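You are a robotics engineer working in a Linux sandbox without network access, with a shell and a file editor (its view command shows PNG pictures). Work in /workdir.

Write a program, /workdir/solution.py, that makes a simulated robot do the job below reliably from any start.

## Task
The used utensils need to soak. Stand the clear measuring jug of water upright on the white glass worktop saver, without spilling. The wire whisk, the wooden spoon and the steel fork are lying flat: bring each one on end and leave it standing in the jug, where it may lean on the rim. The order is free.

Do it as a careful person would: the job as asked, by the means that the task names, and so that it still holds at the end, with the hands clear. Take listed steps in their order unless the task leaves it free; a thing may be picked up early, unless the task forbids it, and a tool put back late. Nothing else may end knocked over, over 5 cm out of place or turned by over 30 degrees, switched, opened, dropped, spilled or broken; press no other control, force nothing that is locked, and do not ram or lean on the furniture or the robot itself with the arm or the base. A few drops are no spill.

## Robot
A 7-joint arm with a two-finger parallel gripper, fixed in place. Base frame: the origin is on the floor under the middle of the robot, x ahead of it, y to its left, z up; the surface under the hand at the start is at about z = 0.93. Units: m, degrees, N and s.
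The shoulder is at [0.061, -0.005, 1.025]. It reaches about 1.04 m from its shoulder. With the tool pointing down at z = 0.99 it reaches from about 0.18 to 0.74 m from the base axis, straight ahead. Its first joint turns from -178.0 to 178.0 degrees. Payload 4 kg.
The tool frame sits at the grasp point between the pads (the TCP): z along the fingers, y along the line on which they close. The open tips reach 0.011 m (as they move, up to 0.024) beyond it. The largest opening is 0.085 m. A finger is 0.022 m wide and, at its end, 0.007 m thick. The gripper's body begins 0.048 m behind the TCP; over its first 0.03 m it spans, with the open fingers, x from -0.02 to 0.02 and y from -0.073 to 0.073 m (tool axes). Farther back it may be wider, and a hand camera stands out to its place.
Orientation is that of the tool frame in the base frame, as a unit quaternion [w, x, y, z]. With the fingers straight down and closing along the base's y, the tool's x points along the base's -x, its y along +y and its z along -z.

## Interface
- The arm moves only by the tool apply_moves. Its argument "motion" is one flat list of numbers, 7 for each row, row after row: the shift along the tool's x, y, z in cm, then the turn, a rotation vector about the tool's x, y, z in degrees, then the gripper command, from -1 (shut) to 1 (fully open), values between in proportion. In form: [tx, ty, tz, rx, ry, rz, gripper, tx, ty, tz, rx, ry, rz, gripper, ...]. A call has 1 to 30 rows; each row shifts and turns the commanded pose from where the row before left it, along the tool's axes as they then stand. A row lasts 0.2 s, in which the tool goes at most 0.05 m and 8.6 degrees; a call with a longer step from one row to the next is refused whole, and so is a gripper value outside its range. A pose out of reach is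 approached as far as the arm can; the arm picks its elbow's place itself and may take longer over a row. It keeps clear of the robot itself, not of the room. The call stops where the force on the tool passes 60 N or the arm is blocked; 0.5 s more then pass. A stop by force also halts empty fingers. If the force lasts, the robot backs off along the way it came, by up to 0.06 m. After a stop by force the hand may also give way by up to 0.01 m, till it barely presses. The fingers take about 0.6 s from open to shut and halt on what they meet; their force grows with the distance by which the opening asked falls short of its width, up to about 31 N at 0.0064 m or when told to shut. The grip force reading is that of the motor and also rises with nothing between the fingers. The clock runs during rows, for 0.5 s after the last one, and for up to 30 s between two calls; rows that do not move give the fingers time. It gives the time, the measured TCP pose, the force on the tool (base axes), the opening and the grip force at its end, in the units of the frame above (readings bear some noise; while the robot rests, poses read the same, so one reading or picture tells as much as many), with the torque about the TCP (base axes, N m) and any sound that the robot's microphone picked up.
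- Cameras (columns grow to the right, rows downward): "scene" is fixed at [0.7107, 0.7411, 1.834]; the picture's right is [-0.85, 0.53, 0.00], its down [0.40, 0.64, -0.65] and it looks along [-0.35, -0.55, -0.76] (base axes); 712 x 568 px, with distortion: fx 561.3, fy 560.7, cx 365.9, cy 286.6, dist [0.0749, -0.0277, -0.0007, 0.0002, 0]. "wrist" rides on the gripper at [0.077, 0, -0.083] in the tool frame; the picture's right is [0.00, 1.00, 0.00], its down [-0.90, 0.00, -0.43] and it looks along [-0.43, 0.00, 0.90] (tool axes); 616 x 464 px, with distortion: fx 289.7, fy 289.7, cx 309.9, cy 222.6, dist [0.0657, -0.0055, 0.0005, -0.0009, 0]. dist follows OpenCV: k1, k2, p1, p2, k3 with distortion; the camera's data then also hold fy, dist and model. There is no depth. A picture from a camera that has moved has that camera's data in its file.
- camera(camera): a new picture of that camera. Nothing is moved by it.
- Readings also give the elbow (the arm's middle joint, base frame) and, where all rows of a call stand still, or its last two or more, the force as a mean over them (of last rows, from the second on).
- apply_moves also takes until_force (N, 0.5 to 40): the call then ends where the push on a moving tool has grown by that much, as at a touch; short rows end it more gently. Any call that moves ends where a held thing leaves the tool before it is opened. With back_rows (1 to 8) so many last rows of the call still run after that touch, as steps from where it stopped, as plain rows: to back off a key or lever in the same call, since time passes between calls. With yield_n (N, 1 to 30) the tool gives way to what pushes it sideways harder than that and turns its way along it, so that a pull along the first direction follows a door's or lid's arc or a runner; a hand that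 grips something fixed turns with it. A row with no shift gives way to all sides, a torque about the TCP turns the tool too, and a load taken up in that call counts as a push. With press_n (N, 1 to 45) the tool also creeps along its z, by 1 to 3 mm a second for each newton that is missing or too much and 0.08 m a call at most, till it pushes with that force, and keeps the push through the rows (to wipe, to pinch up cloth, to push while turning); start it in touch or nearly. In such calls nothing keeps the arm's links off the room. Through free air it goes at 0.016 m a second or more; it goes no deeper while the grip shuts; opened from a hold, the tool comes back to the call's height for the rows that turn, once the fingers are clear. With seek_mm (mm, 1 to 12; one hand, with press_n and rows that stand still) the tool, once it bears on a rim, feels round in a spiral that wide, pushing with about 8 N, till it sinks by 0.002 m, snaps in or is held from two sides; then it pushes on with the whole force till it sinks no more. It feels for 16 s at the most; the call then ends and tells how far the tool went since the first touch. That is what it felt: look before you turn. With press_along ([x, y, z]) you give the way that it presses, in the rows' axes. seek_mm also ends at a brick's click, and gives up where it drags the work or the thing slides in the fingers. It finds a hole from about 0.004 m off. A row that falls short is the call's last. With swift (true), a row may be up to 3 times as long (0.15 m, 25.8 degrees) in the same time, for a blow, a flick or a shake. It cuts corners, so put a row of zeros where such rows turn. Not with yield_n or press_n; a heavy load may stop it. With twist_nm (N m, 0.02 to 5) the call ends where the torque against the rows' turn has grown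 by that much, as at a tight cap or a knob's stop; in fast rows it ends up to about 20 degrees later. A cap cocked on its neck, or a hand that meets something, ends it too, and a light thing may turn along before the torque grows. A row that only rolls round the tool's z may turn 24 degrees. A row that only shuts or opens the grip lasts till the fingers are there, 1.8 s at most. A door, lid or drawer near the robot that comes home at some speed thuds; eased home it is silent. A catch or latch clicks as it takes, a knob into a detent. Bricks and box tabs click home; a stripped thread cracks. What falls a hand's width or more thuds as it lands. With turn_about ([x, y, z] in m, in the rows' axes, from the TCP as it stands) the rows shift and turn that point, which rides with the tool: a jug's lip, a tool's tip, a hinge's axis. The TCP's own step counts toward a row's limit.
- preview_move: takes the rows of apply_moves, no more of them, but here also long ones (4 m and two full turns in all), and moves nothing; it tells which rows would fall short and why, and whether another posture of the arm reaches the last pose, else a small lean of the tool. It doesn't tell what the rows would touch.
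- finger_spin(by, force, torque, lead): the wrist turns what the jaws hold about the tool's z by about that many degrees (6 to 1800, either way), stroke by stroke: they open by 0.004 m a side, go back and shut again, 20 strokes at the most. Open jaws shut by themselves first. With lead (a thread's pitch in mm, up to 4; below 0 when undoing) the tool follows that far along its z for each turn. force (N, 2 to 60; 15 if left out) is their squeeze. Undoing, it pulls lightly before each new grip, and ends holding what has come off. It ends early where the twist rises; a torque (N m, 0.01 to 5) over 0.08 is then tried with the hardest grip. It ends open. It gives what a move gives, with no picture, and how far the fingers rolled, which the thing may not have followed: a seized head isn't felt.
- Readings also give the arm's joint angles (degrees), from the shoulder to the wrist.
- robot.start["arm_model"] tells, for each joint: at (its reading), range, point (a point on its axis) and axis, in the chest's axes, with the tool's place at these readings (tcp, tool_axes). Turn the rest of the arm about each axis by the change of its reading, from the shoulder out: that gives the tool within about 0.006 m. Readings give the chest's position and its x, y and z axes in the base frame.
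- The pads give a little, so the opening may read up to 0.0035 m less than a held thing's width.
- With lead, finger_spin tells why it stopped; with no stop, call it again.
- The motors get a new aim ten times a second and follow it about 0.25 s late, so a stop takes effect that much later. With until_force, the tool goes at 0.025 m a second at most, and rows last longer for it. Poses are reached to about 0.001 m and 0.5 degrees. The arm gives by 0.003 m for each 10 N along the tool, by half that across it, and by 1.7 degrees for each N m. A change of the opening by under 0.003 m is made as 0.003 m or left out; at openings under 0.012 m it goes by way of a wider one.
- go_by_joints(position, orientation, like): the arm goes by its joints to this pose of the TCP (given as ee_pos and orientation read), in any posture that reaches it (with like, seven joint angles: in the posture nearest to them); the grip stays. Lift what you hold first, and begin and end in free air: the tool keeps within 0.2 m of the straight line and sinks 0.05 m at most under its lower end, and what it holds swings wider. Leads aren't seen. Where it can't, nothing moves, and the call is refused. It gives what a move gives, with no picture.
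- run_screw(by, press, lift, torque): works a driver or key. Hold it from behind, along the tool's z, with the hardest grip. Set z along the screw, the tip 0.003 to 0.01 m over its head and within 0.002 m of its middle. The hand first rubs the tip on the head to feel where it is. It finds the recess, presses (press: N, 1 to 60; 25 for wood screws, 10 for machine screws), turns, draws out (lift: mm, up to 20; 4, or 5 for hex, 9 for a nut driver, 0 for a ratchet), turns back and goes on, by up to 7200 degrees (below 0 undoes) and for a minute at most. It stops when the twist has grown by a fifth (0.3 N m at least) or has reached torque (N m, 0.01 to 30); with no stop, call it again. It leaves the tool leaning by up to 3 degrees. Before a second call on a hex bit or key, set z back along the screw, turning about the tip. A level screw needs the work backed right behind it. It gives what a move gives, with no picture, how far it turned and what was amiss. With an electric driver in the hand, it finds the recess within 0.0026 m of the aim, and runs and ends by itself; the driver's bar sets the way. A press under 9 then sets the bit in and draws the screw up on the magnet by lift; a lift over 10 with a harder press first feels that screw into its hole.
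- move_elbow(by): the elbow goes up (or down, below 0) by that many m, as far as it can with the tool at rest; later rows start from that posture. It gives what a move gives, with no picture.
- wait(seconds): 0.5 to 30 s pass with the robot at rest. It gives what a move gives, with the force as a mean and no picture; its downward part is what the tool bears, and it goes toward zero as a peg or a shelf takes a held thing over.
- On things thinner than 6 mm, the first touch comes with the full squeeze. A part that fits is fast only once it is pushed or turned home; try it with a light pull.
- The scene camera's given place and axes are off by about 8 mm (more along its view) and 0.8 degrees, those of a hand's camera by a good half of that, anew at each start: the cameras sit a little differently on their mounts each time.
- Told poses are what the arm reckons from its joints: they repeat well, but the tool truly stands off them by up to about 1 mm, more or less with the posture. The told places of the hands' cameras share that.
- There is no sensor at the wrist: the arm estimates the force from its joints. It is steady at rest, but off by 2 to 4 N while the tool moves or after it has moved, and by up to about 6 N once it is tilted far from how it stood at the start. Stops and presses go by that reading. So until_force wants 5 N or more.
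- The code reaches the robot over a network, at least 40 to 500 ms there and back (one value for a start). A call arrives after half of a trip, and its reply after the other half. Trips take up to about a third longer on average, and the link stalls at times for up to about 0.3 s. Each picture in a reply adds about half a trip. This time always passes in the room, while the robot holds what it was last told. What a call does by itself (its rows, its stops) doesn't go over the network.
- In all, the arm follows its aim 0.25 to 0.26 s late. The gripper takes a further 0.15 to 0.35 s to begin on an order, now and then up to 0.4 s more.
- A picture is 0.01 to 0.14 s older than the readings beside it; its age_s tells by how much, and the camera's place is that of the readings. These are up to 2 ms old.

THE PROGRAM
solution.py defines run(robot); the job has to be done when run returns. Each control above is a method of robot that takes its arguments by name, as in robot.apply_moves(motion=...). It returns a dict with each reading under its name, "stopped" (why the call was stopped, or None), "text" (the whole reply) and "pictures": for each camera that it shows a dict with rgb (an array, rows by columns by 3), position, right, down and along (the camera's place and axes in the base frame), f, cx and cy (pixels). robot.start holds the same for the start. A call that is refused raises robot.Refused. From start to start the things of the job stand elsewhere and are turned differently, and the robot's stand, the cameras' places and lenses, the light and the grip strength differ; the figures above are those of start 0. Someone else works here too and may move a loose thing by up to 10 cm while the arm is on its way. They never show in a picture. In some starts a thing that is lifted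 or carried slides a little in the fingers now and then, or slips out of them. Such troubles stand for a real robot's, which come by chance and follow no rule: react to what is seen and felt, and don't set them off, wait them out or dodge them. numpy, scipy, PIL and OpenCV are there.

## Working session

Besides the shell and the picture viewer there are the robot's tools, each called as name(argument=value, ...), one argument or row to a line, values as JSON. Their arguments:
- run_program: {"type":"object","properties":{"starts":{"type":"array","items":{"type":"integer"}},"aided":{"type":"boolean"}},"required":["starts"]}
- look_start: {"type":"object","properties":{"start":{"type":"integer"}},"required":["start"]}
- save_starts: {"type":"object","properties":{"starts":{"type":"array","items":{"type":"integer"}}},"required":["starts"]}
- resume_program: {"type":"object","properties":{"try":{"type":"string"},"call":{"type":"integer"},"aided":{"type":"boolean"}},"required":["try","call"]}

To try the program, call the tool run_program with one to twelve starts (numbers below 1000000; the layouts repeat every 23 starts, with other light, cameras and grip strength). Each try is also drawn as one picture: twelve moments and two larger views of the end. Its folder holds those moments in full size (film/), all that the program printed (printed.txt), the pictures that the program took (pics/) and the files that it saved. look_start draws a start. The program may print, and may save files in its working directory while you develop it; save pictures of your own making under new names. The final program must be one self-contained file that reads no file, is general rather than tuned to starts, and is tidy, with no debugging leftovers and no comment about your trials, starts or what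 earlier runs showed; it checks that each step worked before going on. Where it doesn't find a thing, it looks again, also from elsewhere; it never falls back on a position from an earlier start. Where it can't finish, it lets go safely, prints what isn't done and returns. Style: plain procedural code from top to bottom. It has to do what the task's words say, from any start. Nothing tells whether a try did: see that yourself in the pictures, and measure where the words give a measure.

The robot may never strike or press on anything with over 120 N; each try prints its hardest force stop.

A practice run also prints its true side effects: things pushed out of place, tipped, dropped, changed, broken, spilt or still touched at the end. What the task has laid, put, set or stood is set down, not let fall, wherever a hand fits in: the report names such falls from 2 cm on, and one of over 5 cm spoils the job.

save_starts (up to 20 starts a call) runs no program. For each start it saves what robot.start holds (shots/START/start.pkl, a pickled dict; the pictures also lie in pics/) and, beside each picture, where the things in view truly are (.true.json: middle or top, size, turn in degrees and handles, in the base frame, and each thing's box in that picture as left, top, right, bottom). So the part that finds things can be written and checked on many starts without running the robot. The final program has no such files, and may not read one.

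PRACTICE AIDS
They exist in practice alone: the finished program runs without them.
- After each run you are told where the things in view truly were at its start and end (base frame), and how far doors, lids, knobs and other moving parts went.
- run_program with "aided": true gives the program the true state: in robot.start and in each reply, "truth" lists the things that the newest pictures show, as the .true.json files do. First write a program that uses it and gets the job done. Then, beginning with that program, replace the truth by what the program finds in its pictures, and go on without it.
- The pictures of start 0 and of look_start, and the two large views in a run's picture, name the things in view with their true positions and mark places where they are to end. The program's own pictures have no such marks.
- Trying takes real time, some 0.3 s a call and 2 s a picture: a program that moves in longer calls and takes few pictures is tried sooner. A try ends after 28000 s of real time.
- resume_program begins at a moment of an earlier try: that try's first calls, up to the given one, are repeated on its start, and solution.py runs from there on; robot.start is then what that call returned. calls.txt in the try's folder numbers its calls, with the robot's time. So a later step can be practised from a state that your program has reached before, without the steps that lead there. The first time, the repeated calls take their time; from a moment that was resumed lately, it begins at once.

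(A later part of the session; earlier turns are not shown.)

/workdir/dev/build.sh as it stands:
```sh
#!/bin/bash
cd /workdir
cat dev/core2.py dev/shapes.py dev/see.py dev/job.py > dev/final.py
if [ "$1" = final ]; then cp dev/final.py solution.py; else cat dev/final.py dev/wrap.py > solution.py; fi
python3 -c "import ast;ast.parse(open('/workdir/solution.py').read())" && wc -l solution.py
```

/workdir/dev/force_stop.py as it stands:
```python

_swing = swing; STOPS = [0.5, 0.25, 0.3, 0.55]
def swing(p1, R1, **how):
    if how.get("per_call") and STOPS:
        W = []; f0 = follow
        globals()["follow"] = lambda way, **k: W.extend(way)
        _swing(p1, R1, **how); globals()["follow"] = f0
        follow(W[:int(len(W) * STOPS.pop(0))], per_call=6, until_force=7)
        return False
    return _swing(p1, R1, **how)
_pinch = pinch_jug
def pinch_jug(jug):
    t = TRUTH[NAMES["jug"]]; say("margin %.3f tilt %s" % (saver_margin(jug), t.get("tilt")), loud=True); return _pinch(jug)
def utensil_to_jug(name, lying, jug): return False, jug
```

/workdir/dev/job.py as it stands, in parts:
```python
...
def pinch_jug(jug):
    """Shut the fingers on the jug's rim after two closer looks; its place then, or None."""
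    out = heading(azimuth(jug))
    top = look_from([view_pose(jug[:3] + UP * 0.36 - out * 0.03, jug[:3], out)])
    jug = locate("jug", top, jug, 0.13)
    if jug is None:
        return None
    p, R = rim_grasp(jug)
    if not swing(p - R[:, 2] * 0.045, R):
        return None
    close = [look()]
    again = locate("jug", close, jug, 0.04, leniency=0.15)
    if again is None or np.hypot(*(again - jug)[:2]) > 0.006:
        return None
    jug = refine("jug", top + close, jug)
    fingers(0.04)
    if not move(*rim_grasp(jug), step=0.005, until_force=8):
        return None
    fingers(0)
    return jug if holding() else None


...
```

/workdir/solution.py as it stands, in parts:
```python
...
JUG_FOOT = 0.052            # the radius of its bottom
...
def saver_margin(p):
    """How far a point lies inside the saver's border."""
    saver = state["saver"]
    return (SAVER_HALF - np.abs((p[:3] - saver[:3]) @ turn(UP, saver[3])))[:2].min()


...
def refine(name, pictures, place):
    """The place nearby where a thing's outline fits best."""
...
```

```bash
cd /workdir && for d in runs/035*; do echo == $d; head -c 3500 $d/trace.txt; done
```

```text
== runs/035_start70
 39.6 locate jug get_bearings #6 0.56 next 0.00 err -0.6 -1.8 1.3 
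 39.6 locate whisk get_bearings #6 0.84 next 0.44 err 0.6 -1.6 1.1 
 39.6 margin -0.230 tilt 0
 39.6 > pinch_jug  call 22
 56.8 locate jug pinch_jug #7 0.88 next 0.00 err -0.6 -1.5 0.8 
 61.5 locate jug pinch_jug #8 0.65 next 0.00 err -0.9 -0.7 -4.6 
 67.9 < pinch_jug  True [ 0.23  -0.07   1.063] open 0.0039
 67.9     q [-26 -22  -1 120  -2  77 -69]
 67.9 > carry_jug  call 31
 69.5    F [0.1, 0.6, -6.4] 0.0039 0 
 73.5    F [-0.6, 2.1, -6.4] 0.0039 0 
 77.6    F [-1.0, 2.7, -5.4] 0.0039 0 
 81.1    F [0.7, 1.1, -3.9] 0.0039 0 stopped in row 14: t
 87.5 < carry_jug  False [ 0.398 -0.132  1.123] open 0.04
 87.5     q [-24   3  -2  90   0  82 -82]
100.8 locate jug survey #10 0.73 next 0.00 err -0.3 -2.9 1.3 
100.8 locate whisk survey #10 0.37 next 0.35 err 256.4 -321.8 87.8 NONE
100.8 margin -0.058 tilt 0
100.8 > pinch_jug  call 49
114.1 locate jug pinch_jug #11 0.66 next 0.00 err -1.1 -1.5 -0.2 
118.9 locate jug pinch_jug #12 0.53 next 0.00 err -1.9 0.2 1.9 
125.5 < pinch_jug  True [ 0.402 -0.132  1.063] open 0.0036
125.5     q [-11   4  12  99  -2  72 -82]
125.5 > carry_jug  call 58
127.0    F [0.0, 1.8, -5.1] 0.0036 0 
131.6    F [0.0, 2.7, -4.1] 0.0036 1 stopped in row 12: t
137.5 < carry_jug  False [ 0.431 -0.142  1.129] open 0.04
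137.5     q [-10   7  13  84  -2  83 -84]
151.5 locate jug survey #14 0.62 next 0.00 err -4.9 1.8 1.6 
151.5 locate whisk survey #14 0.40 next 0.36 err 257.5 -322.0 89.1 NONE
151.5 margin -0.037 tilt 6
151.5 > pinch_jug  call 74
162.9 locate jug pinch_jug #15 0.58 next 0.00 err -5.2 2.6 0.8 
167.6 locate jug pinch_jug #16 0.36 next 0.00 err 1.9 -0.7 -11.3 
167.6 < pinch_jug  False [ 0.421 -0.146  1.108] open 0.0851
167.6     q [ -8   6  17  89  -3  80 -80]
182.2 locate jug survey #18 0.62 next 0.00 err -5.1 1.8 1.4 
182.2 locate whisk survey #18 0.40 next 0.37 err 257.2 -321.5 87.8 NONE
182.2 margin -0.037 tilt 6
182.2 > pinch_jug  call 90
194.3 locate jug pinch_jug #19 0.58 next 0.00 err -5.1 2.6 0.8 
199.1 locate jug pinch_jug #20 0.36 next 0.00 err 2.2 -0.8 -12.0 
199.1 < pinch_jug  False [ 0.422 -0.146  1.107] open 0.0851
199.1     q [ -8   6  18  89  -3  79 -80]
213.7 locate jug survey #22 0.62 next 0.00 err -5.1 1.6 1.2 
213.7 locate whisk survey #22 0.38 next 0.38 err 256.7 -321.9 88.0 NONE
213.7 margin -0.037 tilt 6
213.7 > pinch_jug  call 106
226.4 locate jug pinch_jug #23 0.58 next 0.00 err -5.4 2.6 0.7 
231.1 locate jug pinch_jug #24 0.34 next 0.00 err 2.4 -0.9 -14.0 
231.1 < pinch_jug  False [ 0.421 -0.145  1.109] open 0.0851
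231.1     q [ -8   6  17  89  -3  80 -81]
245.7 locate jug survey #26 0.62 next 0.00 err -5.1 1.8 1.0 
245.7 locate whisk survey #26 0.41 next 0.37 err 257.4 -321.9 89.1 NONE
245.7 margin -0.037 tilt 6
245.7 > pinch_jug  call 122
258.9 locate jug pinch_jug #27 0.57 next 0.00 err -5.2 2.4 0.7 
263.9 locate jug pinch_jug #28 0.35 next 0.00 err 2.1 -1.0 -11.3 
263.9 < pinch_jug  False [ 0.422 -0.146  1.108] open 0.0851
263.9     q [ -8   6  17  89  -2  79 -80]
278.6 locate jug survey #30 0.62 next 0.00 err -5.1 2.0 1.3 
278.6 locate whisk survey #30 0.38 next 0.35 err 256.7 -321.2 87.8 NONE
278.6 margin -0.038 tilt 6
278.6 > pinch_jug  call 138
291.0 locate jug pinch_jug #31 0.58 next 0.00 err -5.3 2.5 0.8 
295.7 locate jug pinch_jug #32 0.36 next 0.00 err 2.0 -0.9 -11.9 
295.7 < pinch_jug  False [ 0.421 -0.146  1.108] open 0.0851
295.7     q [ -8   6  17  89  -2  80 -80]
310.5 locate jug survey #34 0.62 next 0.== runs/035_start76
 46.6 locate jug get_bearings #6 0.67 next 0.00 err -0.2 1.3 1.9 
 46.6 locate whisk get_bearings #6 0.81 next 0.46 err -0.4 -2.0 -0.5 
 46.6 margin -0.182 tilt 0
 46.6 > pinch_jug  call 22
 64.7 locate jug pinch_jug #7 0.89 next 0.00 err 1.1 0.4 0.0 
 70.0 locate jug pinch_jug #8 0.56 next 0.00 err 2.0 1.0 -1.0 
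 77.6 < pinch_jug  True [ 0.348 -0.135  1.063] open 0.0032
 77.6     q [-8  4 22 99 -5 81 59]
 77.6 > carry_jug  call 31
 79.5    F [-0.2, -0.3, -6.7] 0.0032 2 
 82.0    F [-0.5, -0.7, -7.1] 0.0032 3 
 84.6    F [-0.8, -0.8, -6.1] 0.0032 3 
 89.0    F [-0.3, 0.9, -3.6] 0.0032 1 stopped in row 10: t
 95.3 < carry_jug  False [ 0.448 -0.145  1.132] open 0.04
 95.3     q [ -1  14  29  76  -8  92 -11]
108.8 locate jug survey #10 0.61 next 0.00 err 2.6 5.7 1.2 
108.8 locate whisk survey #10 0.50 next 0.46 err -352.1 291.7 84.1 NONE
108.8 margin -0.033 tilt 6
108.8 > pinch_jug  call 49
123.3 locate jug pinch_jug #11 0.55 next 0.00 err 2.3 8.3 -0.4 
127.9 locate jug pinch_jug #12 0.35 next 0.00 err 2.8 6.2 111.7 
135.8 < pinch_jug  True [ 0.438 -0.146  1.063] open 0.0032
135.8     q [ -4  13  27  90 -12  78  -2]
135.8 > carry_jug  call 58
137.8    F [-0.7, 0.5, -7.2] 0.0035 5 
142.1    F [-1.5, -0.9, -4.2] 0.0032 5 stopped in row 12: t
148.9 < carry_jug  False [ 0.449 -0.145  1.127] open 0.04
148.9     q [ -2  12  29  79 -11  88 -21]
162.5 locate jug survey #14 0.51 next 0.00 err 0.8 7.2 2.0 
162.5 locate whisk survey #14 0.49 next 0.45 err -352.2 291.3 84.1 NONE
162.5 margin -0.016 tilt 9
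162.5 > pinch_jug  call 74
175.9 locate jug pinch_jug #15 0.48 next 0.00 err 0.5 3.5 -14.9 
181.8 locate jug pinch_jug #16 0.29 next 0.00 err 11.6 1.3 -87.9 
181.8 < pinch_jug  False [ 0.435 -0.132  1.108] open 0.0853
181.8     q [ -5   8  21  87  -7  82 -40]
197.6 locate jug survey #18 0.51 next 0.00 err 0.5 7.0 2.3 
197.6 locate whisk survey #18 0.48 next 0.41 err -349.9 268.1 81.5 NONE
197.6 margin -0.016 tilt 9
197.6 > pinch_jug  call 90
211.3 locate jug pinch_jug #19 0.49 next 0.00 err -0.1 3.4 -14.6 
217.3 locate jug pinch_jug #20 0.28 next 0.00 err 11.6 1.8 -88.3 
217.3 < pinch_jug  False [ 0.435 -0.133  1.108] open 0.0853
217.3     q [ -4   8  22  87  -8  82 -39]
232.8 locate jug survey #22 0.51 next 0.00 err 4.1 8.7 0.8 
232.8 locate whisk survey #22 0.49 next 0.46 err -352.3 291.4 84.1 NONE
232.8 margin -0.018 tilt 9
232.8 > pinch_jug  call 106
245.4 locate jug pinch_jug #23 0.53 next 0.00 err -0.6 3.1 -13.7 
250.6 locate jug pinch_jug #24 0.27 next 0.00 err 15.2 0.1 -88.7 
250.6 < pinch_jug  False [ 0.437 -0.135  1.108] open 0.0853
250.6     q [ -4   9  23  86  -8  82 -38]
266.3 locate jug survey #26 0.50 next 0.00 err 4.4 9.2 0.5 
266.3 locate whisk survey #26 0.49 next 0.41 err -352.0 294.1 84.1 NONE
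266.3 margin -0.019 tilt 9
266.3 > pinch_jug  call 122
280.2 locate jug pinch_jug #27 0.55 next 0.00 err 1.4 9.9 -3.2 
286.0 locate jug pinch_jug #28 0.31 next 0.00 err 15.1 1.8 -73.6 
286.0 < pinch_jug  False [ 0.435 -0.141  1.108] open 0.0853
286.0     q [ -6  10  24  85  -9  83 -26]
300.9 locate jug survey #30 0.50 next 0.00 err 1.4 7.2 2.0 
300.9 locate whisk survey #30 0.49 next 0.45 err -352.9 289.2 84.1 NONE
300.9 margin -0.016 tilt 9
300.9 > pinch_jug  call 138
315.0 locate jug pinch_jug #31 0.55 next 0.00 err 1.3 9.8 0.7 
320.6 locate jug pinch_jug #32 0.32 next 0.00 err 13.5 3.9 -70.6 
320.6 < pinch_jug  False [ 0.438 -0.145  1.108] open 0.0853
320.6     q [ -5  11  26  84 -10  84 -20]
337.0 locate jug survey #34 0.51 next 0.00 err== runs/035_start85
 39.9 locate jug get_bearings #6 0.81 next 0.00 err -0.8 0.3 0.3 
 39.9 locate whisk get_bearings #6 0.82 next 0.45 err 1.4 -1.9 0.3 
 39.9 margin -0.207 tilt 0
 39.9 > pinch_jug  call 22
 56.9 locate jug pinch_jug #7 0.87 next 0.00 err -0.7 0.5 0.8 
 60.6 locate jug pinch_jug #8 0.64 next 0.00 err 0.9 0.5 -2.4 
 67.3 < pinch_jug  True [ 0.404 -0.214  1.063] open 0.0035
 67.3     q [-22  15  18  86  -9  82  35]
 67.3 > carry_jug  call 31
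 68.9    F [-0.6, -0.6, -6.5] 0.0041 2 
 72.0    F [-2.3, -0.1, -6.9] 0.0041 3 
 76.9    F [0.0, 0.7, -5.7] 0.0035 1 stopped in row 13: t
 83.5 < carry_jug  False [ 0.506 -0.202  1.125] open 0.04
 83.5     q [-12  25  25  62 -13  95 -20]
 95.0 locate jug survey #10 0.68 next 0.00 err 0.8 2.1 -1.5 
 95.0 locate whisk survey #10 0.54 next 0.35 err 1.1 0.4 1.6 
 95.0 margin -0.067 tilt 0
 95.0 > pinch_jug  call 48
108.2 locate jug pinch_jug #11 0.69 next 0.00 err 0.5 2.0 -1.3 
112.2 locate jug pinch_jug #12 0.59 next 0.00 err 0.7 -0.1 -2.4 
118.8 < pinch_jug  True [ 0.505 -0.202  1.063] open 0.0032
118.8     q [ -9  24  30  76 -17  82 -17]
118.8 > carry_jug  call 57
120.4    F [-2.1, -1.1, -7.4] 0.0032 0 
124.3    F [-0.8, -0.1, -5.9] 0.0032 1 stopped in row 12: t
130.4 < carry_jug  False [ 0.517 -0.197  1.129] open 0.04
130.4     q [ -7  24  33  63 -18  93 -31]
142.9 locate jug survey #14 0.37 next 0.00 err 0.4 -0.8 -107.5 
142.9 locate whisk survey #14 0.56 next 0.39 err 1.1 0.9 1.8 
142.9 margin -0.045 tilt 5
142.9 > pinch_jug  call 73
155.0 locate jug pinch_jug #15 0.62 next 0.00 err -2.3 5.2 -0.2 
159.1 locate jug pinch_jug #16 0.38 next 0.00 err 3.3 1.4 -0.9 
159.1 < pinch_jug  False [ 0.51  -0.2    1.108] open 0.0853
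159.1     q [ -8  24  32  68 -17  89 -28]
173.1 locate jug survey #18 0.36 next 0.00 err 0.8 -0.9 -103.8 
173.1 locate whisk survey #18 0.52 next 0.36 err 1.5 0.4 1.5 
173.1 margin -0.045 tilt 5
173.1 > pinch_jug  call 89
185.4 locate jug pinch_jug #19 0.62 next 0.00 err -2.1 5.1 -0.3 
190.3 locate jug pinch_jug #20 0.37 next 0.00 err 3.2 1.3 -30.5 
190.3 < pinch_jug  False [ 0.511 -0.199  1.107] open 0.0853
190.3     q [ -7  24  32  68 -17  89 -28]
204.0 locate jug survey #22 0.37 next 0.00 err 0.5 -0.6 -103.4 
204.0 locate whisk survey #22 0.52 next 0.35 err 1.4 -0.4 0.9 NONE
204.0 margin -0.045 tilt 5
204.0 > pinch_jug  call 105
217.1 locate jug pinch_jug #23 0.62 next 0.00 err -1.7 5.1 0.2 
222.0 locate jug pinch_jug #24 0.37 next 0.00 err 3.2 1.3 -1.2 
222.0 < pinch_jug  False [ 0.511 -0.199  1.108] open 0.0853
222.0     q [ -8  24  31  68 -17  89 -28]
234.3 locate jug survey #26 0.36 next 0.00 err 0.8 -0.7 -14.2 
234.3 locate whisk survey #26 0.50 next 0.35 err 1.7 -0.1 1.2 NONE
234.3 margin -0.045 tilt 5
234.3 > pinch_jug  call 121
247.5 locate jug pinch_jug #27 0.62 next 0.00 err -2.0 5.1 -0.2 
251.7 locate jug pinch_jug #28 0.37 next 0.00 err 3.3 1.1 -7.4 
251.7 < pinch_jug  False [ 0.511 -0.2    1.108] open 0.0853
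251.7     q [ -7  23  33  69 -17  88 -28]
264.8 locate jug survey #30 0.37 next 0.00 err 1.0 -0.8 -103.5 
264.8 locate whisk survey #30 0.56 next 0.38 err 1.2 0.5 1.6 
264.8 margin -0.045 tilt 5
264.8 > pinch_jug  call 137
278.2 locate jug pinch_jug #31 0.62 next 0.00 err -1.8 5.0 -0.2 
283.1 locate jug pinch_jug #32 0.39 next 0.00 err 3.5 1.2 -0.2 
283.1 < pinch_jug  False [ 0.511 -0.199  1.108] open 0.0853
283.1     q [ -8  23  32  69 -17  88 -28]
295.4 locate jug survey #34 0.37 next 0.00 err 0.7 -0.6 -103.8 
295.4 locate whisk survey #34 0.56 next 0.37 err 1.0 0.
```

```bash
cd /workdir && python3 - <<'E'
s=open('dev/job.py').read()
old='''    if again is None or np.hypot(*(again - jug)[:2]) > 0.006:
        return None
    jug = refine("jug", top + close, jug)
'''
new='''    astride = abs(saver_margin(jug)) < JUG_FOOT         # on the saver's edge it leans, so the rim's place counts
    if again is None or np.hypot(*(again - jug)[:2]) > (0.025 if astride else 0.006):
        return None
    jug = np.r_[again[:2], jug[2:]] if astride else refine("jug", top + close, jug)
'''
assert old in s
open('dev/job.py','w').write(s.replace(old,new))
E
dev/build.sh && sed -i 's/STOPS = \[.*\]/STOPS = [0.5, 0.25, 0.3, 0.3, 0.5]/' dev/force_stop.py && cat dev/force_stop.py >> solution.py
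```

```text
995 solution.py
```

run_program(
  starts=[70,76,85],
  aided=true,
)

```text
start 70: the program ran to its end; ended at 349 s after 172 calls; force stops 0; side effects: none; picture: runs/036_start70/film.png
truly, at the start (base frame, m): measuring jug middle [0.295, -0.063, 1.002], turned 49.0 degrees; glass worktop saver middle [0.668, -0.225, 0.933], turned -179.0 degrees; whisk middle [0.495, 0.117, 0.957], turned 10.0 degrees; wooden spoon middle [0.448, 0.354, 0.938], turned 180.0 degrees; fork middle [0.323, 0.595, 0.935], turned -155.0 degrees
truly, at the end (base frame, m): measuring jug middle [0.682, -0.217, 1.009], turned 34.0 degrees; glass worktop saver middle [0.668, -0.225, 0.933], turned -179.0 degrees; whisk middle [0.495, 0.117, 0.957], turned 10.0 degrees; wooden spoon middle [0.448, 0.354, 0.938], turned 180.0 degrees; fork middle [0.323, 0.595, 0.935], turned -155.0 degrees
truly, parts that move: upper microwave door turns from 0 (shut) to 100 (open) degrees: 0 at the start, 0 to 0 on the way, 0 at the end; lower microwave door turns from 0 (shut) to 100 (open) degrees: 0 at the start, 0 to 0 on the way, 0 at the end; lower microwave power dial turns from 0 (shut) to 180 (open) degrees: 180 at the start, 180 to 180 on the way, 180 at the end; blind slat turns from -2 (shut) to 62 (open) degrees: 0 at the start, 0 to 0 on the way, 0 at the end; blind slat turns from -2 (shut) to 62 (open) degrees: 0 at the start, 0 to 0 on the way, 0 at the end; blind slat turns from -2 (shut) to 62 (open) degrees: 0 at the start, 0 to 0 on the way, 0 at the end; blind slat turns from -2 (shut) to 62 (open) degrees: 0 at the start, 0 to 0 on the way, 0 at the end; blind slat turns from -2 (shut) to 62 (open) degrees: 0 at the start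, 0 to 0 on the way, 0 at the end
 39.5 margin -0.230 tilt 0
 86.5 < carry_jug  False [ 0.396 -0.133  1.122] open 0.04
100.8 locate whisk survey #10 0.39 next 0.35 err 257.1 -321.9 89.1 NONE
100.8 margin -0.059 tilt 0
134.8 < carry_jug  False [ 0.43  -0.145  1.129] open 0.04
148.8 locate whisk survey #14 0.37 next 0.36 err 256.7 -320.8 87.7 NONE
148.8 margin -0.038 tilt 5
183.9 < carry_jug  False [ 0.45  -0.15   1.133] open 0.04
198.0 locate whisk survey #18 0.39 next 0.37 err 257.1 -321.7 89.1 NONE
198.0 margin -0.023 tilt 8
234.0 < carry_jug  False [ 0.469 -0.158  1.125] open 0.04
248.0 locate whisk survey #22 0.38 next 0.37 err 256.5 -321.6 88.0 NONE
248.0 margin 0.013 tilt 0
284.6 < carry_jug  False [ 0.522 -0.177  1.131] open 0.04
297.9 locate whisk survey #26 0.38 next 0.36 err 256.5 -321.0 87.9 NONE
297.9 margin 0.062 tilt 0
Not done: spoon, fork, whisk

start 76: the program ran to its end; ended at 382 s after 171 calls; force stops 0; side effects: none; picture: runs/036_start76/film.png
truly, at the start (base frame, m): measuring jug middle [0.309, -0.082, 1.002], turned 172.0 degrees; glass worktop saver middle [0.65, -0.158, 0.933], turned -7.0 degrees; whisk middle [0.45, 0.15, 0.957], turned 180.0 degrees; wooden spoon middle [0.349, 0.297, 0.938], turned -162.0 degrees; fork middle [0.26, 0.491, 0.935], turned -74.0 degrees
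truly, at the end (base frame, m): measuring jug middle [0.662, -0.149, 1.009], turned 39.0 degrees; glass worktop saver middle [0.65, -0.158, 0.933], turned -7.0 degrees; whisk middle [0.45, 0.15, 0.957], turned 180.0 degrees; wooden spoon middle [0.349, 0.297, 0.938], turned -162.0 degrees; fork middle [0.26, 0.491, 0.935], turned -74.0 degrees
truly, parts that move: upper microwave door turns from 0 (shut) to 100 (open) degrees: 0 at the start, 0 to 0 on the way, 0 at the end; lower microwave door turns from 0 (shut) to 100 (open) degrees: 0 at the start, 0 to 0 on the way, 0 at the end; upper microwave timer dial turns from 0 (shut) to 300 (open) degrees: 0 at the start, 0 to 0 on the way, 0 at the end; lower microwave power dial turns from 0 (shut) to 180 (open) degrees: 180 at the start, 180 to 180 on the way, 180 at the end; blind slat turns from -2 (shut) to 62 (open) degrees: 0 at the start, 0 to 0 on the way, 0 at the end; blind slat turns from -2 (shut) to 62 (open) degrees: 0 at the start, 0 to 0 on the way, 0 at the end; blind slat turns from -2 (shut) to 62 (open) degrees: 0 at the start, 0 to 0 on the way, 0 at the end; blind slat turns from -2 (shut) to 62 (open) degrees: 0 at the start, 0 to 0 on the way, 0 at the end
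 46.9 margin -0.182 tilt 0
 93.8 < carry_jug  False [ 0.449 -0.145  1.131] open 0.04
107.4 locate whisk survey #10 0.48 next 0.40 err -352.7 289.0 84.1 NONE
107.4 margin -0.033 tilt 6
144.7 < carry_jug  False [ 0.448 -0.144  1.127] open 0.04
158.9 locate whisk survey #14 0.50 next 0.46 err -352.3 292.8 84.1 NONE
158.9 margin -0.016 tilt 9
177.9 locate jug pinch_jug #16 0.29 next 0.00 err 12.8 0.5 -88.1 
199.3 < carry_jug  False [ 0.46  -0.119  1.127] open 0.04
215.0 locate whisk survey #18 0.50 next 0.42 err -352.4 295.1 84.1 NONE
215.0 margin 0.016 tilt 0
254.5 < carry_jug  False [ 0.486 -0.138  1.131] open 0.04
268.8 locate whisk survey #22 0.50 next 0.46 err -352.7 290.3 84.2 NONE
268.8 margin 0.037 tilt 0
310.3 < carry_jug  False [ 0.518 -0.133  1.129] open 0.04
326.2 locate whisk survey #26 0.50 next 0.47 err -352.1 292.8 84.1 NONE
326.2 margin 0.076 tilt 0
Not done: spoon, fork, whisk

start 85: the program ran to its end; ended at 336 s after 171 calls; force stops 0; side effects: none; picture: runs/036_start85/film.png
truly, at the start (base frame, m): measuring jug middle [0.399, -0.147, 1.002], turned 138.0 degrees; glass worktop saver middle [0.768, -0.175, 0.933], turned -179.0 degrees; whisk middle [0.565, 0.252, 0.957], turned 87.0 degrees; wooden spoon middle [0.383, 0.425, 0.938], turned 76.0 degrees; fork middle [0.501, 0.514, 0.935], turned 71.0 degrees
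truly, at the end (base frame, m): measuring jug middle [0.733, -0.153, 1.009], turned 39.0 degrees; glass worktop saver middle [0.768, -0.175, 0.933], turned -179.0 degrees; whisk middle [0.565, 0.252, 0.957], turned 87.0 degrees; wooden spoon middle [0.383, 0.425, 0.938], turned 76.0 degrees; fork middle [0.501, 0.514, 0.935], turned 71.0 degrees
truly, parts that move: upper microwave door turns from 0 (shut) to 100 (open) degrees: 0 at the start, 0 to 0 on the way, 0 at the end; lower microwave door turns from 0 (shut) to 100 (open) degrees: 0 at the start, 0 to 0 on the way, 0 at the end; lower microwave power dial turns from 0 (shut) to 180 (open) degrees: 180 at the start, 180 to 180 on the way, 180 at the end; lower microwave timer dial turns from 0 (shut) to 300 (open) degrees: 0 at the start, 0 to 0 on the way, 0 at the end
 40.1 margin -0.207 tilt 0
 83.0 < carry_jug  False [ 0.505 -0.202  1.124] open 0.04
 95.4 margin -0.068 tilt 0
130.4 < carry_jug  False [ 0.516 -0.195  1.127] open 0.04
142.1 locate jug survey #14 0.35 next 0.00 err 0.7 -0.4 -104.7 
142.1 margin -0.046 tilt 5
175.8 < carry_jug  False [ 0.534 -0.188  1.13 ] open 0.04
187.6 locate jug survey #18 0.40 next 0.00 err -3.1 10.0 -3.1 
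187.6 margin -0.038 tilt 6
223.1 < carry_jug  False [ 0.548 -0.18   1.127] open 0.04
235.3 locate jug survey #22 0.37 next 0.00 err 2.5 -1.4 -22.4 
235.3 margin -0.013 tilt 7
270.4 < carry_jug  False [ 0.574 -0.168  1.127] open 0.04
283.7 margin 0.019 tilt 0
Not done: spoon, fork, whisk
```

```bash
cd /workdir && python3 - <<'E'
s=open('dev/core2.py').read()
if not s.startswith('"""'):
    s='''"""Stand the measuring jug on the worktop saver, then stand the spoon, the fork and the whisk in it.

Things are found by fitting their outlines to the edges in wrist pictures. The jug is carried by a pinch on
its rim; each utensil is taken by its handle, brought on end and lowered head first till it meets the floor.
"""
'''+s
    open('dev/core2.py','w').write(s)
E
dev/build.sh final; awk 'length>115{print FILENAME": "FNR": "length}' solution.py; python3 -m pyflakes solution.py 2>&1 | head; python3 - <<'E'
import re,ast
s=open('/workdir/solution.py').read()
t=ast.parse(s)
names=[n.name for n in t.body if isinstance(n,(ast.FunctionDef,ast.ClassDef))]+[x.id for n in t.body if isinstance(n,ast.Assign) for x in n.targets]
print([n for n in names if len(re.findall(r'\b%s\b'%n,s))<2])
E
```

```text
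908 solution.py
solution.py: 220: 116
solution.py: 609: 120
solution.py: 659: 116
solution.py: 738: 119
solution.py: 908: 117
python3.13: No module named pyflakes
[]
```

run_program(
  starts=[100,101,102,103,104,105,106,107,108,109,110,111],
)

```text
start 100: the program ran to its end; ended at 415 s after 202 calls; force stops 0; side effects: none; picture: runs/037_start100/film.png
truly, at the start (base frame, m): measuring jug middle [0.434, -0.092, 1.002], turned -45.0 degrees; glass worktop saver middle [0.718, -0.125, 0.933], turned -179.0 degrees; whisk middle [0.482, 0.236, 0.957], turned -48.0 degrees; wooden spoon middle [0.499, 0.413, 0.938], turned -175.0 degrees; fork middle [0.387, 0.551, 0.935], turned -153.0 degrees
truly, at the end (base frame, m): measuring jug middle [0.729, -0.116, 1.009], turned 42.0 degrees; glass worktop saver middle [0.718, -0.125, 0.933], turned -179.0 degrees; whisk middle [0.738, -0.099, 1.065], turned -130.0 degrees; wooden spoon middle [0.765, -0.145, 1.088], turned 156.0 degrees; fork middle [0.702, -0.08, 1.035], turned -71.0 degrees
truly, parts that move: upper microwave door turns from 0 (shut) to 100 (open) degrees: 0 at the start, 0 to 0 on the way, 0 at the end; lower microwave door turns from 0 (shut) to 100 (open) degrees: 0 at the start, 0 to 0 on the way, 0 at the end; lower microwave power dial turns from 0 (shut) to 180 (open) degrees: 180 at the start, 180 to 180 on the way, 180 at the end; lower microwave timer dial turns from 0 (shut) to 300 (open) degrees: 0 at the start, 0 to 0 on the way, 0 at the end; blind slat turns from -2 (shut) to 62 (open) degrees: 0 at the start, 0 to 0 on the way, 0 at the end; blind slat turns from -2 (shut) to 62 (open) degrees: 0 at the start, 0 to 0 on the way,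 0 at the end; blind slat turns from -2 (shut) to 62 (open) degrees: 0 at the start, 0 to 0 on the way, 0 at the end; blind slat turns from -2 (shut) to 62 (open) degrees: 0 at the start, 0 to 0 on the way, 0 at the end
Done: the jug is on the saver with all three utensils in it.

start 101: the program ran to its end; ended at 474 s after 226 calls; force stops 0; side effects: none; picture: runs/037_start101/film.png
truly, at the start (base frame, m): measuring jug middle [0.359, -0.275, 1.002], turned 10.0 degrees; glass worktop saver middle [0.668, -0.225, 0.933], turned -179.0 degrees; whisk middle [0.42, 0.121, 0.957], turned 2.0 degrees; wooden spoon middle [0.457, 0.319, 0.938], turned -132.0 degrees; fork middle [0.513, 0.479, 0.935], turned -178.0 degrees
truly, at the end (base frame, m): measuring jug middle [0.681, -0.217, 1.009], turned 33.0 degrees; glass worktop saver middle [0.668, -0.225, 0.933], turned -179.0 degrees; whisk middle [0.693, -0.201, 1.064], turned -138.0 degrees; wooden spoon middle [0.713, -0.252, 1.088], turned 149.0 degrees; fork middle [0.662, -0.177, 1.035], turned -80.0 degrees
truly, parts that move: upper microwave door turns from 0 (shut) to 100 (open) degrees: 0 at the start, 0 to 0 on the way, 0 at the end; lower microwave door turns from 0 (shut) to 100 (open) degrees: 0 at the start, 0 to 0 on the way, 0 at the end; lower microwave power dial turns from 0 (shut) to 180 (open) degrees: 180 at the start, 180 to 180 on the way, 180 at the end; blind slat turns from -2 (shut) to 62 (open) degrees: 0 at the start, 0 to 0 on the way, 0 at the end; blind slat turns from -2 (shut) to 62 (open) degrees: 0 at the start, 0 to 0 on the way, 0 at the end; blind slat turns from -2 (shut) to 62 (open) degrees: 0 at the start, 0 to 0 on the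 way, 0 at the end
Done: the jug is on the saver with all three utensils in it.

start 102: the program ran to its end; ended at 452 s after 203 calls; force stops 0; side effects: none; picture: runs/037_start102/film.png
truly, at the start (base frame, m): measuring jug middle [0.315, 0.031, 1.002], turned -90.0 degrees; glass worktop saver middle [0.641, -0.133, 0.933], turned -177.0 degrees; whisk middle [0.466, 0.219, 0.957], turned 8.0 degrees; wooden spoon middle [0.535, 0.336, 0.938], turned -175.0 degrees; fork middle [0.491, 0.515, 0.935], turned 146.0 degrees
truly, at the end (base frame, m): measuring jug middle [0.653, -0.123, 1.009], turned 41.0 degrees; glass worktop saver middle [0.641, -0.133, 0.933], turned -177.0 degrees; whisk middle [0.657, -0.101, 1.064], turned -120.0 degrees; wooden spoon middle [0.688, -0.152, 1.089], turned 153.0 degrees; fork middle [0.629, -0.085, 1.035], turned -73.0 degrees
truly, parts that move: upper microwave door turns from 0 (shut) to 100 (open) degrees: 0 at the start, 0 to 0 on the way, 0 at the end; upper microwave timer dial turns from 0 (shut) to 300 (open) degrees: 0 at the start, 0 to 0 on the way, 0 at the end; lower microwave door turns from 0 (shut) to 100 (open) degrees: 0 at the start, 0 to 0 on the way, 0 at the end; lower microwave power dial turns from 0 (shut) to 180 (open) degrees: 180 at the start, 180 to 180 on the way, 180 at the end; lower microwave timer dial turns from 0 (shut) to 300 (open) degrees: 0 at the start, 0 to 0 on the way, 0 at the end; blind slat turns from -2 (shut) to 62 (open) degrees: 0 at the start, 0 to 0 on the way, 0 at the end; blind slat turns from -2 (shut) to 62 (open) degrees: 0 at the start, 0 to 0 on the way, 0 at the end; blind slat turns from -2 (shut) to 62 (open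) degrees: 0 at the start, 0 to 0 on the way, 0 at the end
Done: the jug is on the saver with all three utensils in it.

start 103: the program ran to its end; ended at 400 s after 178 calls; force stops 0; side effects: none; picture: runs/037_start103/film.png
truly, at the start (base frame, m): measuring jug middle [0.416, -0.139, 1.002], turned -71.0 degrees; glass worktop saver middle [0.718, -0.225, 0.933], turned -179.0 degrees; whisk middle [0.449, 0.079, 0.957], turned -178.0 degrees; wooden spoon middle [0.508, 0.265, 0.938], turned -14.0 degrees; fork middle [0.384, 0.575, 0.935], turned 2.0 degrees
truly, at the end (base frame, m): measuring jug middle [0.717, -0.212, 1.009], turned 35.0 degrees; glass worktop saver middle [0.718, -0.225, 0.933], turned -179.0 degrees; whisk middle [0.729, -0.197, 1.065], turned -137.0 degrees; wooden spoon middle [0.749, -0.245, 1.088], turned 149.0 degrees; fork middle [0.699, -0.175, 1.035], turned -79.0 degrees
truly, parts that move: upper microwave door turns from 0 (shut) to 100 (open) degrees: 0 at the start, 0 to 0 on the way, 0 at the end; upper microwave power dial turns from 0 (shut) to 180 (open) degrees: 180 at the start, 180 to 180 on the way, 180 at the end; lower microwave door turns from 0 (shut) to 100 (open) degrees: 0 at the start, 0 to 0 on the way, 0 at the end; lower microwave power dial turns from 0 (shut) to 180 (open) degrees: 180 at the start, 180 to 180 on the way, 180 at the end; blind slat turns from -2 (shut) to 62 (open) degrees: 0 at the start, 0 to 0 on the way, 0 at the end; blind slat turns from -2 (shut) to 62 (open) degrees: 0 at the start, 0 to 0 on the way, 0 at the end; blind slat turns from -2 (shut) to 62 (open) degrees: 0 at the start, 0 to 0 on the way, 0 at the end; blind slat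 turns from -2 (shut) to 62 (open) degrees: 0 at the start, 0 to 0 on the way, 0 at the end
Done: the jug is on the saver with all three utensils in it.

start 104: the program ran to its end; ended at 407 s after 177 calls; force stops 0; side effects: none; picture: runs/037_start104/film.png
truly, at the start (base frame, m): measuring jug middle [0.392, -0.059, 1.002], turned -43.0 degrees; glass worktop saver middle [0.718, -0.175, 0.933], turned -179.0 degrees; whisk middle [0.556, 0.216, 0.957], turned -3.0 degrees; wooden spoon middle [0.415, 0.341, 0.938], turned -160.0 degrees; fork middle [0.453, 0.482, 0.935], turned -20.0 degrees
truly, at the end (base frame, m): measuring jug middle [0.745, -0.171, 1.009], turned 39.0 degrees; glass worktop saver middle [0.718, -0.175, 0.933], turned -179.0 degrees; whisk middle [0.756, -0.156, 1.065], turned -134.0 degrees; wooden spoon middle [0.78, -0.202, 1.089], turned 153.0 degrees; fork middle [0.722, -0.139, 1.033], turned -75.0 degrees
truly, parts that move: upper microwave door turns from 0 (shut) to 100 (open) degrees: 0 at the start, 0 to 0 on the way, 0 at the end; lower microwave door turns from 0 (shut) to 100 (open) degrees: 0 at the start, 0 to 0 on the way, 0 at the end; lower microwave power dial turns from 0 (shut) to 180 (open) degrees: 180 at the start, 180 to 180 on the way, 180 at the end; lower microwave timer dial turns from 0 (shut) to 300 (open) degrees: 0 at the start, 0 to 0 on the way, 0 at the end; blind slat turns from -2 (shut) to 62 (open) degrees: 0 at the start, 0 to 0 on the way, 0 at the end; blind slat turns from -2 (shut) to 62 (open) degrees: 0 at the start, 0 to 0 on the way, 0 at the end; blind slat turns from -2 (shut) to 62 (open) degrees: 0 at the start, 0 to 0 on the way,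 0 at the end; blind slat turns from -2 (shut) to 62 (open) degrees: 0 at the start, 0 to 0 on the way, 0 at the end
Done: the jug is on the saver with all three utensils in it.

start 105: the program ran to its end; ended at 485 s after 222 calls; force stops 0; side effects: none; picture: runs/037_start105/film.png
truly, at the start (base frame, m): measuring jug middle [0.337, -0.105, 1.002], turned 125.0 degrees; glass worktop saver middle [0.718, -0.175, 0.933], turned -179.0 degrees; whisk middle [0.433, 0.156, 0.957], turned 17.0 degrees; wooden spoon middle [0.379, 0.332, 0.938], turned -9.0 degrees; fork middle [0.477, 0.461, 0.935], turned -22.0 degrees
truly, at the end (base frame, m): measuring jug middle [0.73, -0.165, 1.009], turned 39.0 degrees; glass worktop saver middle [0.718, -0.175, 0.933], turned -179.0 degrees; whisk middle [0.739, -0.149, 1.065], turned -133.0 degrees; wooden spoon middle [0.764, -0.196, 1.089], turned 155.0 degrees; fork middle [0.705, -0.126, 1.035], turned -75.0 degrees
truly, parts that move: upper microwave door turns from 0 (shut) to 100 (open) degrees: 0 at the start, 0 to 0 on the way, 0 at the end; lower microwave door turns from 0 (shut) to 100 (open) degrees: 0 at the start, 0 to 0 on the way, 0 at the end; lower microwave power dial turns from 0 (shut) to 180 (open) degrees: 180 at the start, 180 to 180 on the way, 180 at the end; lower microwave timer dial turns from 0 (shut) to 300 (open) degrees: 0 at the start, 0 to 0 on the way, 0 at the end; blind slat turns from -2 (shut) to 62 (open) degrees: 0 at the start, 0 to 0 on the way, 0 at the end; blind slat turns from -2 (shut) to 62 (open) degrees: 0 at the start, 0 to 0 on the way, 0 at the end; blind slat turns from -2 (shut) to 62 (open) degrees: 0 at the start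, 0 to 0 on the way, 0 at the end; pan cupboard right door turns from 0 (shut) to 100 (open) degrees: 0 at the start, 0 to 0 on the way, 0 at the end
Done: the jug is on the saver with all three utensils in it.

start 106: the program ran to its end; ended at 468 s after 218 calls; force stops 0; side effects: none; picture: runs/037_start106/film.png
truly, at the start (base frame, m): measuring jug middle [0.424, -0.161, 1.002], turned -17.0 degrees; glass worktop saver middle [0.768, -0.175, 0.933], turned -179.0 degrees; whisk middle [0.561, 0.13, 0.957], turned 19.0 degrees; wooden spoon middle [0.49, 0.323, 0.938], turned -4.0 degrees; fork middle [0.571, 0.467, 0.935], turned -113.0 degrees
truly, at the end (base frame, m): measuring jug middle [0.732, -0.156, 1.009], turned 39.0 degrees; glass worktop saver middle [0.768, -0.175, 0.933], turned -179.0 degrees; whisk middle [0.744, -0.142, 1.065], turned -135.0 degrees; wooden spoon middle [0.767, -0.187, 1.088], turned 153.0 degrees; fork middle [0.707, -0.119, 1.035], turned -75.0 degrees
truly, parts that move: upper microwave power dial turns from 0 (shut) to 180 (open) degrees: 180 at the start, 180 to 180 on the way, 180 at the end; upper microwave door turns from 0 (shut) to 100 (open) degrees: 0 at the start, 0 to 0 on the way, 0 at the end; lower microwave door turns from 0 (shut) to 100 (open) degrees: 0 at the start, 0 to 0 on the way, 0 at the end; lower microwave power dial turns from 0 (shut) to 180 (open) degrees: 180 at the start, 180 to 180 on the way, 180 at the end; lower microwave timer dial turns from 0 (shut) to 300 (open) degrees: 0 at the start, 0 to 0 on the way, 0 at the end; blind slat turns from -2 (shut) to 62 (open) degrees: 0 at the start, 0 to 0 on the way, 0 at the end; blind slat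 turns from -2 (shut) to 62 (open) degrees: 0 at the start, 0 to 0 on the way, 0 at the end; blind slat turns from -2 (shut) to 62 (open) degrees: 0 at the start, 0 to 0 on the way, 0 at the end
Done: the jug is on the saver with all three utensils in it.

start 107: the program ran to its end; ended at 426 s after 203 calls; force stops 0; side effects: none; picture: runs/037_start107/film.png
truly, at the start (base frame, m): measuring jug middle [0.434, -0.093, 1.002], turned 151.0 degrees; glass worktop saver middle [0.718, -0.175, 0.933], turned -179.0 degrees; whisk middle [0.424, 0.162, 0.957], turned 17.0 degrees; wooden spoon middle [0.394, 0.316, 0.938], turned -162.0 degrees; fork middle [0.503, 0.512, 0.935], turned 174.0 degrees; upper microwave door middle [0.564, -0.517, 1.314], turned to 0.0 degrees (shut 0.0, open 100.0); upper microwave power dial middle [0.359, -0.616, 1.362], turned to 180.0 degrees (shut 0.0, open 180.0); lower microwave door middle [0.525, -0.514, 1.062], turned to 0.0 degrees (shut 0.0, open 100.0)
truly, at the end (base frame, m): measuring jug middle [0.729, -0.165, 1.009], turned 37.0 degrees; glass worktop saver middle [0.718, -0.175, 0.933], turned -179.0 degrees; whisk middle [0.74, -0.149, 1.065], turned -134.0 degrees; wooden spoon middle [0.763, -0.196, 1.088], turned 150.0 degrees; fork middle [0.706, -0.127, 1.035], turned -76.0 degrees
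truly, parts that move: upper microwave door turns from 0 (shut) to 100 (open) degrees: 0 at the start, 0 to 0 on the way, 0 at the end; upper microwave power dial turns from 0 (shut) to 180 (open) degrees: 180 at the start, 180 to 180 on the way, 180 at the end; lower microwave door turns from 0 (shut) to 100 (open) degrees: 0 at the start, 0 to 0 on the way, 0 at the end; lower microwave power dial turns from 0 (shut) to 180 (open) degrees: 180 at the start, 180 to 180 on the way, 180 at the end; lower microwave timer dial turns from 0 (shut) to 300 (open) degrees: 0 at the start, 0 to 0 on the way, 0 at the end; blind slat turns from -2 (shut) to 62 (open) degrees: 0 at the start, 0 to 0 on the way, 0 at the end; blind slat turns from -2 (shut) to 62 (open) degrees: 0 at the start, 0 to 0 on the way, 0 at the end; blind slat turns from -2 (shut) to 62 (open) degrees: 0 at the start, 0 to 0 on the way, 0 at the end
Done: the jug is on the saver with all three utensils in it.

start 108: the program ran to its end; ended at 427 s after 200 calls; force stops 0; side effects: none; picture: runs/037_start108/film.png
truly, at the start (base frame, m): measuring jug middle [0.399, -0.147, 1.002], turned 138.0 degrees; glass worktop saver middle [0.768, -0.175, 0.933], turned -179.0 degrees; whisk middle [0.565, 0.252, 0.957], turned 87.0 degrees; wooden spoon middle [0.383, 0.425, 0.938], turned 76.0 degrees; fork middle [0.501, 0.514, 0.935], turned 71.0 degrees; upper microwave door middle [0.614, -0.516, 1.314], turned to 0.0 degrees (shut 0.0, open 100.0)
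truly, at the end (base frame, m): measuring jug middle [0.732, -0.154, 1.009], turned 39.0 degrees; glass worktop saver middle [0.768, -0.175, 0.933], turned -179.0 degrees; whisk middle [0.744, -0.139, 1.065], turned -135.0 degrees; wooden spoon middle [0.767, -0.186, 1.088], turned 147.0 degrees; fork middle [0.71, -0.117, 1.035], turned -75.0 degrees
truly, parts that move: upper microwave door turns from 0 (shut) to 100 (open) degrees: 0 at the start, 0 to 0 on the way, 0 at the end; lower microwave door turns from 0 (shut) to 100 (open) degrees: 0 at the start, 0 to 0 on the way, 0 at the end; lower microwave power dial turns from 0 (shut) to 180 (open) degrees: 180 at the start, 180 to 180 on the way, 180 at the end; lower microwave timer dial turns from 0 (shut) to 300 (open) degrees: 0 at the start, 0 to 0 on the way, 0 at the end
Done: the jug is on the saver with all three utensils in it.

start 109: the program ran to its end; ended at 708 s after 305 calls; force stops 0; side effects: none; picture: runs/037_start109/film.png
truly, at the start (base frame, m): measuring jug middle [0.382, -0.009, 1.002], turned 100.0 degrees; glass worktop saver middle [0.718, -0.175, 0.933], turned -179.0 degrees; whisk middle [0.428, 0.189, 0.957], turned 17.0 degrees; wooden spoon middle [0.465, 0.361, 0.938], turned 5.0 degrees; fork middle [0.511, 0.501, 0.935], turned 147.0 degrees; upper microwave door middle [0.564, -0.517, 1.314], turned to 0.0 degrees (shut 0.0, open 100.0)
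truly, at the end (base frame, m): measuring jug middle [0.732, -0.163, 1.009], turned 38.0 degrees; glass worktop saver middle [0.718, -0.175, 0.933], turned -179.0 degrees; whisk middle [0.743, -0.148, 1.065], turned -136.0 degrees; wooden spoon middle [0.766, -0.193, 1.088], turned 151.0 degrees; fork middle [0.709, -0.124, 1.035], turned -76.0 degrees
truly, parts that move: upper microwave door turns from 0 (shut) to 100 (open) degrees: 0 at the start, 0 to 0 on the way, 0 at the end; lower microwave door turns from 0 (shut) to 100 (open) degrees: 0 at the start, 0 to 0 on the way, 0 at the end; lower microwave power dial turns from 0 (shut) to 180 (open) degrees: 180 at the start, 180 to 180 on the way, 180 at the end; lower microwave timer dial turns from 0 (shut) to 300 (open) degrees: 0 at the start, 0 to 0 on the way, 0 at the end; blind slat turns from -2 (shut) to 62 (open) degrees: 0 at the start, 0 to 0 on the way, 0 at the end; blind slat turns from -2 (shut) to 62 (open) degrees: 0 at the start, 0 to 0 on the way, 0 at the end; blind slat turns from -2 (shut) to 62 (open) degrees: 0 at the start, 0 to 0 on the way, 0 at the end
Done: the jug is on the saver with all three utensils in it.

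start 110: the program ran to its end; ended at 442 s after 206 calls; force stops 0; side effects: none; picture: runs/037_start110/film.png
truly, at the start (base frame, m): measuring jug middle [0.369, -0.205, 1.002], turned -141.0 degrees; glass worktop saver middle [0.718, -0.175, 0.933], turned -179.0 degrees; whisk middle [0.528, 0.248, 0.957], turned -1.0 degrees; wooden spoon middle [0.551, 0.41, 0.938], turned -141.0 degrees; fork middle [0.294, 0.483, 0.935], turned 84.0 degrees; upper microwave door middle [0.564, -0.516, 1.314], turned to 0.0 degrees (shut 0.0, open 100.0); lower microwave door middle [0.525, -0.513, 1.062], turned to 0.0 degrees (shut 0.0, open 100.0); upper microwave timer dial middle [0.359, -0.615, 1.28], turned to 0.0 degrees (shut 0.0, open 300.0)
truly, at the end (base frame, m): measuring jug middle [0.728, -0.168, 1.009], turned 40.0 degrees; glass worktop saver middle [0.718, -0.175, 0.933], turned -179.0 degrees; whisk middle [0.739, -0.153, 1.065], turned -134.0 degrees; wooden spoon middle [0.762, -0.2, 1.088], turned 154.0 degrees; fork middle [0.703, -0.13, 1.035], turned -75.0 degrees
truly, parts that move: upper microwave door turns from 0 (shut) to 100 (open) degrees: 0 at the start, 0 to 0 on the way, 0 at the end; lower microwave door turns from 0 (shut) to 100 (open) degrees: 0 at the start, 0 to 0 on the way, 0 at the end; upper microwave timer dial turns from 0 (shut) to 300 (open) degrees: 0 at the start, 0 to 0 on the way, 0 at the end; upper microwave power dial turns from 0 (shut) to 180 (open) degrees: 180 at the start, 180 to 180 on the way, 180 at the end; lower microwave power dial turns from 0 (shut) to 180 (open) degrees: 180 at the start, 180 to 180 on the way, 180 at the end; lower microwave timer dial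 turns from 0 (shut) to 300 (open) degrees: 0 at the start, 0 to 0 on the way, 0 at the end; blind slat turns from -2 (shut) to 62 (open) degrees: 0 at the start, 0 to 0 on the way, 0 at the end; blind slat turns from -2 (shut) to 62 (open) degrees: 0 at the start, 0 to 0 on the way, 0 at the end
Done: the jug is on the saver with all three utensils in it.

start 111: the program ran to its end; ended at 408 s after 177 calls; force stops 0; side effects: none; picture: runs/037_start111/film.png
truly, at the start (base frame, m): measuring jug middle [0.434, -0.139, 1.002], turned 87.0 degrees; glass worktop saver middle [0.718, -0.175, 0.933], turned -179.0 degrees; whisk middle [0.453, 0.136, 0.957], turned -3.0 degrees; wooden spoon middle [0.41, 0.301, 0.938], turned 168.0 degrees; fork middle [0.448, 0.514, 0.935], turned 178.0 degrees; upper microwave door middle [0.564, -0.516, 1.314], turned to 0.0 degrees (shut 0.0, open 100.0); lower microwave door middle [0.525, -0.513, 1.062], turned to 0.0 degrees (shut 0.0, open 100.0)
truly, at the end (base frame, m): measuring jug middle [0.729, -0.164, 1.009], turned 38.0 degrees; glass worktop saver middle [0.718, -0.175, 0.933], turned -179.0 degrees; whisk middle [0.739, -0.147, 1.064], turned -132.0 degrees; wooden spoon middle [0.764, -0.195, 1.089], turned 157.0 degrees; fork middle [0.708, -0.132, 1.033], turned -75.0 degrees
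truly, parts that move: upper microwave door turns from 0 (shut) to 100 (open) degrees: 0 at the start, 0 to 0 on the way, 0 at the end; lower microwave door turns from 0 (shut) to 100 (open) degrees: 0 at the start, 0 to 0 on the way, 0 at the end; upper microwave timer dial turns from 0 (shut) to 300 (open) degrees: 0 at the start, 0 to 0 on the way, 0 at the end; lower microwave power dial turns from 0 (shut) to 180 (open) degrees: 180 at the start, 180 to 180 on the way, 180 at the end; lower microwave timer dial turns from 0 (shut) to 300 (open) degrees: 0 at the start, 0 to 0 on the way, 0 at the end; blind slat turns from -2 (shut) to 62 (open) degrees: 0 at the start, 0 to 0 on the way, 0 at the end; blind slat turns from -2 (shut) to 62 (open) degrees: 0 at the start, 0 to 0 on the way, 0 at the end; blind slat turns from -2 (shut) to 62 (open) degrees: 0 at the start, 0 to 0 on the way, 0 at the end
Done: the jug is on the saver with all three utensils in it.
```

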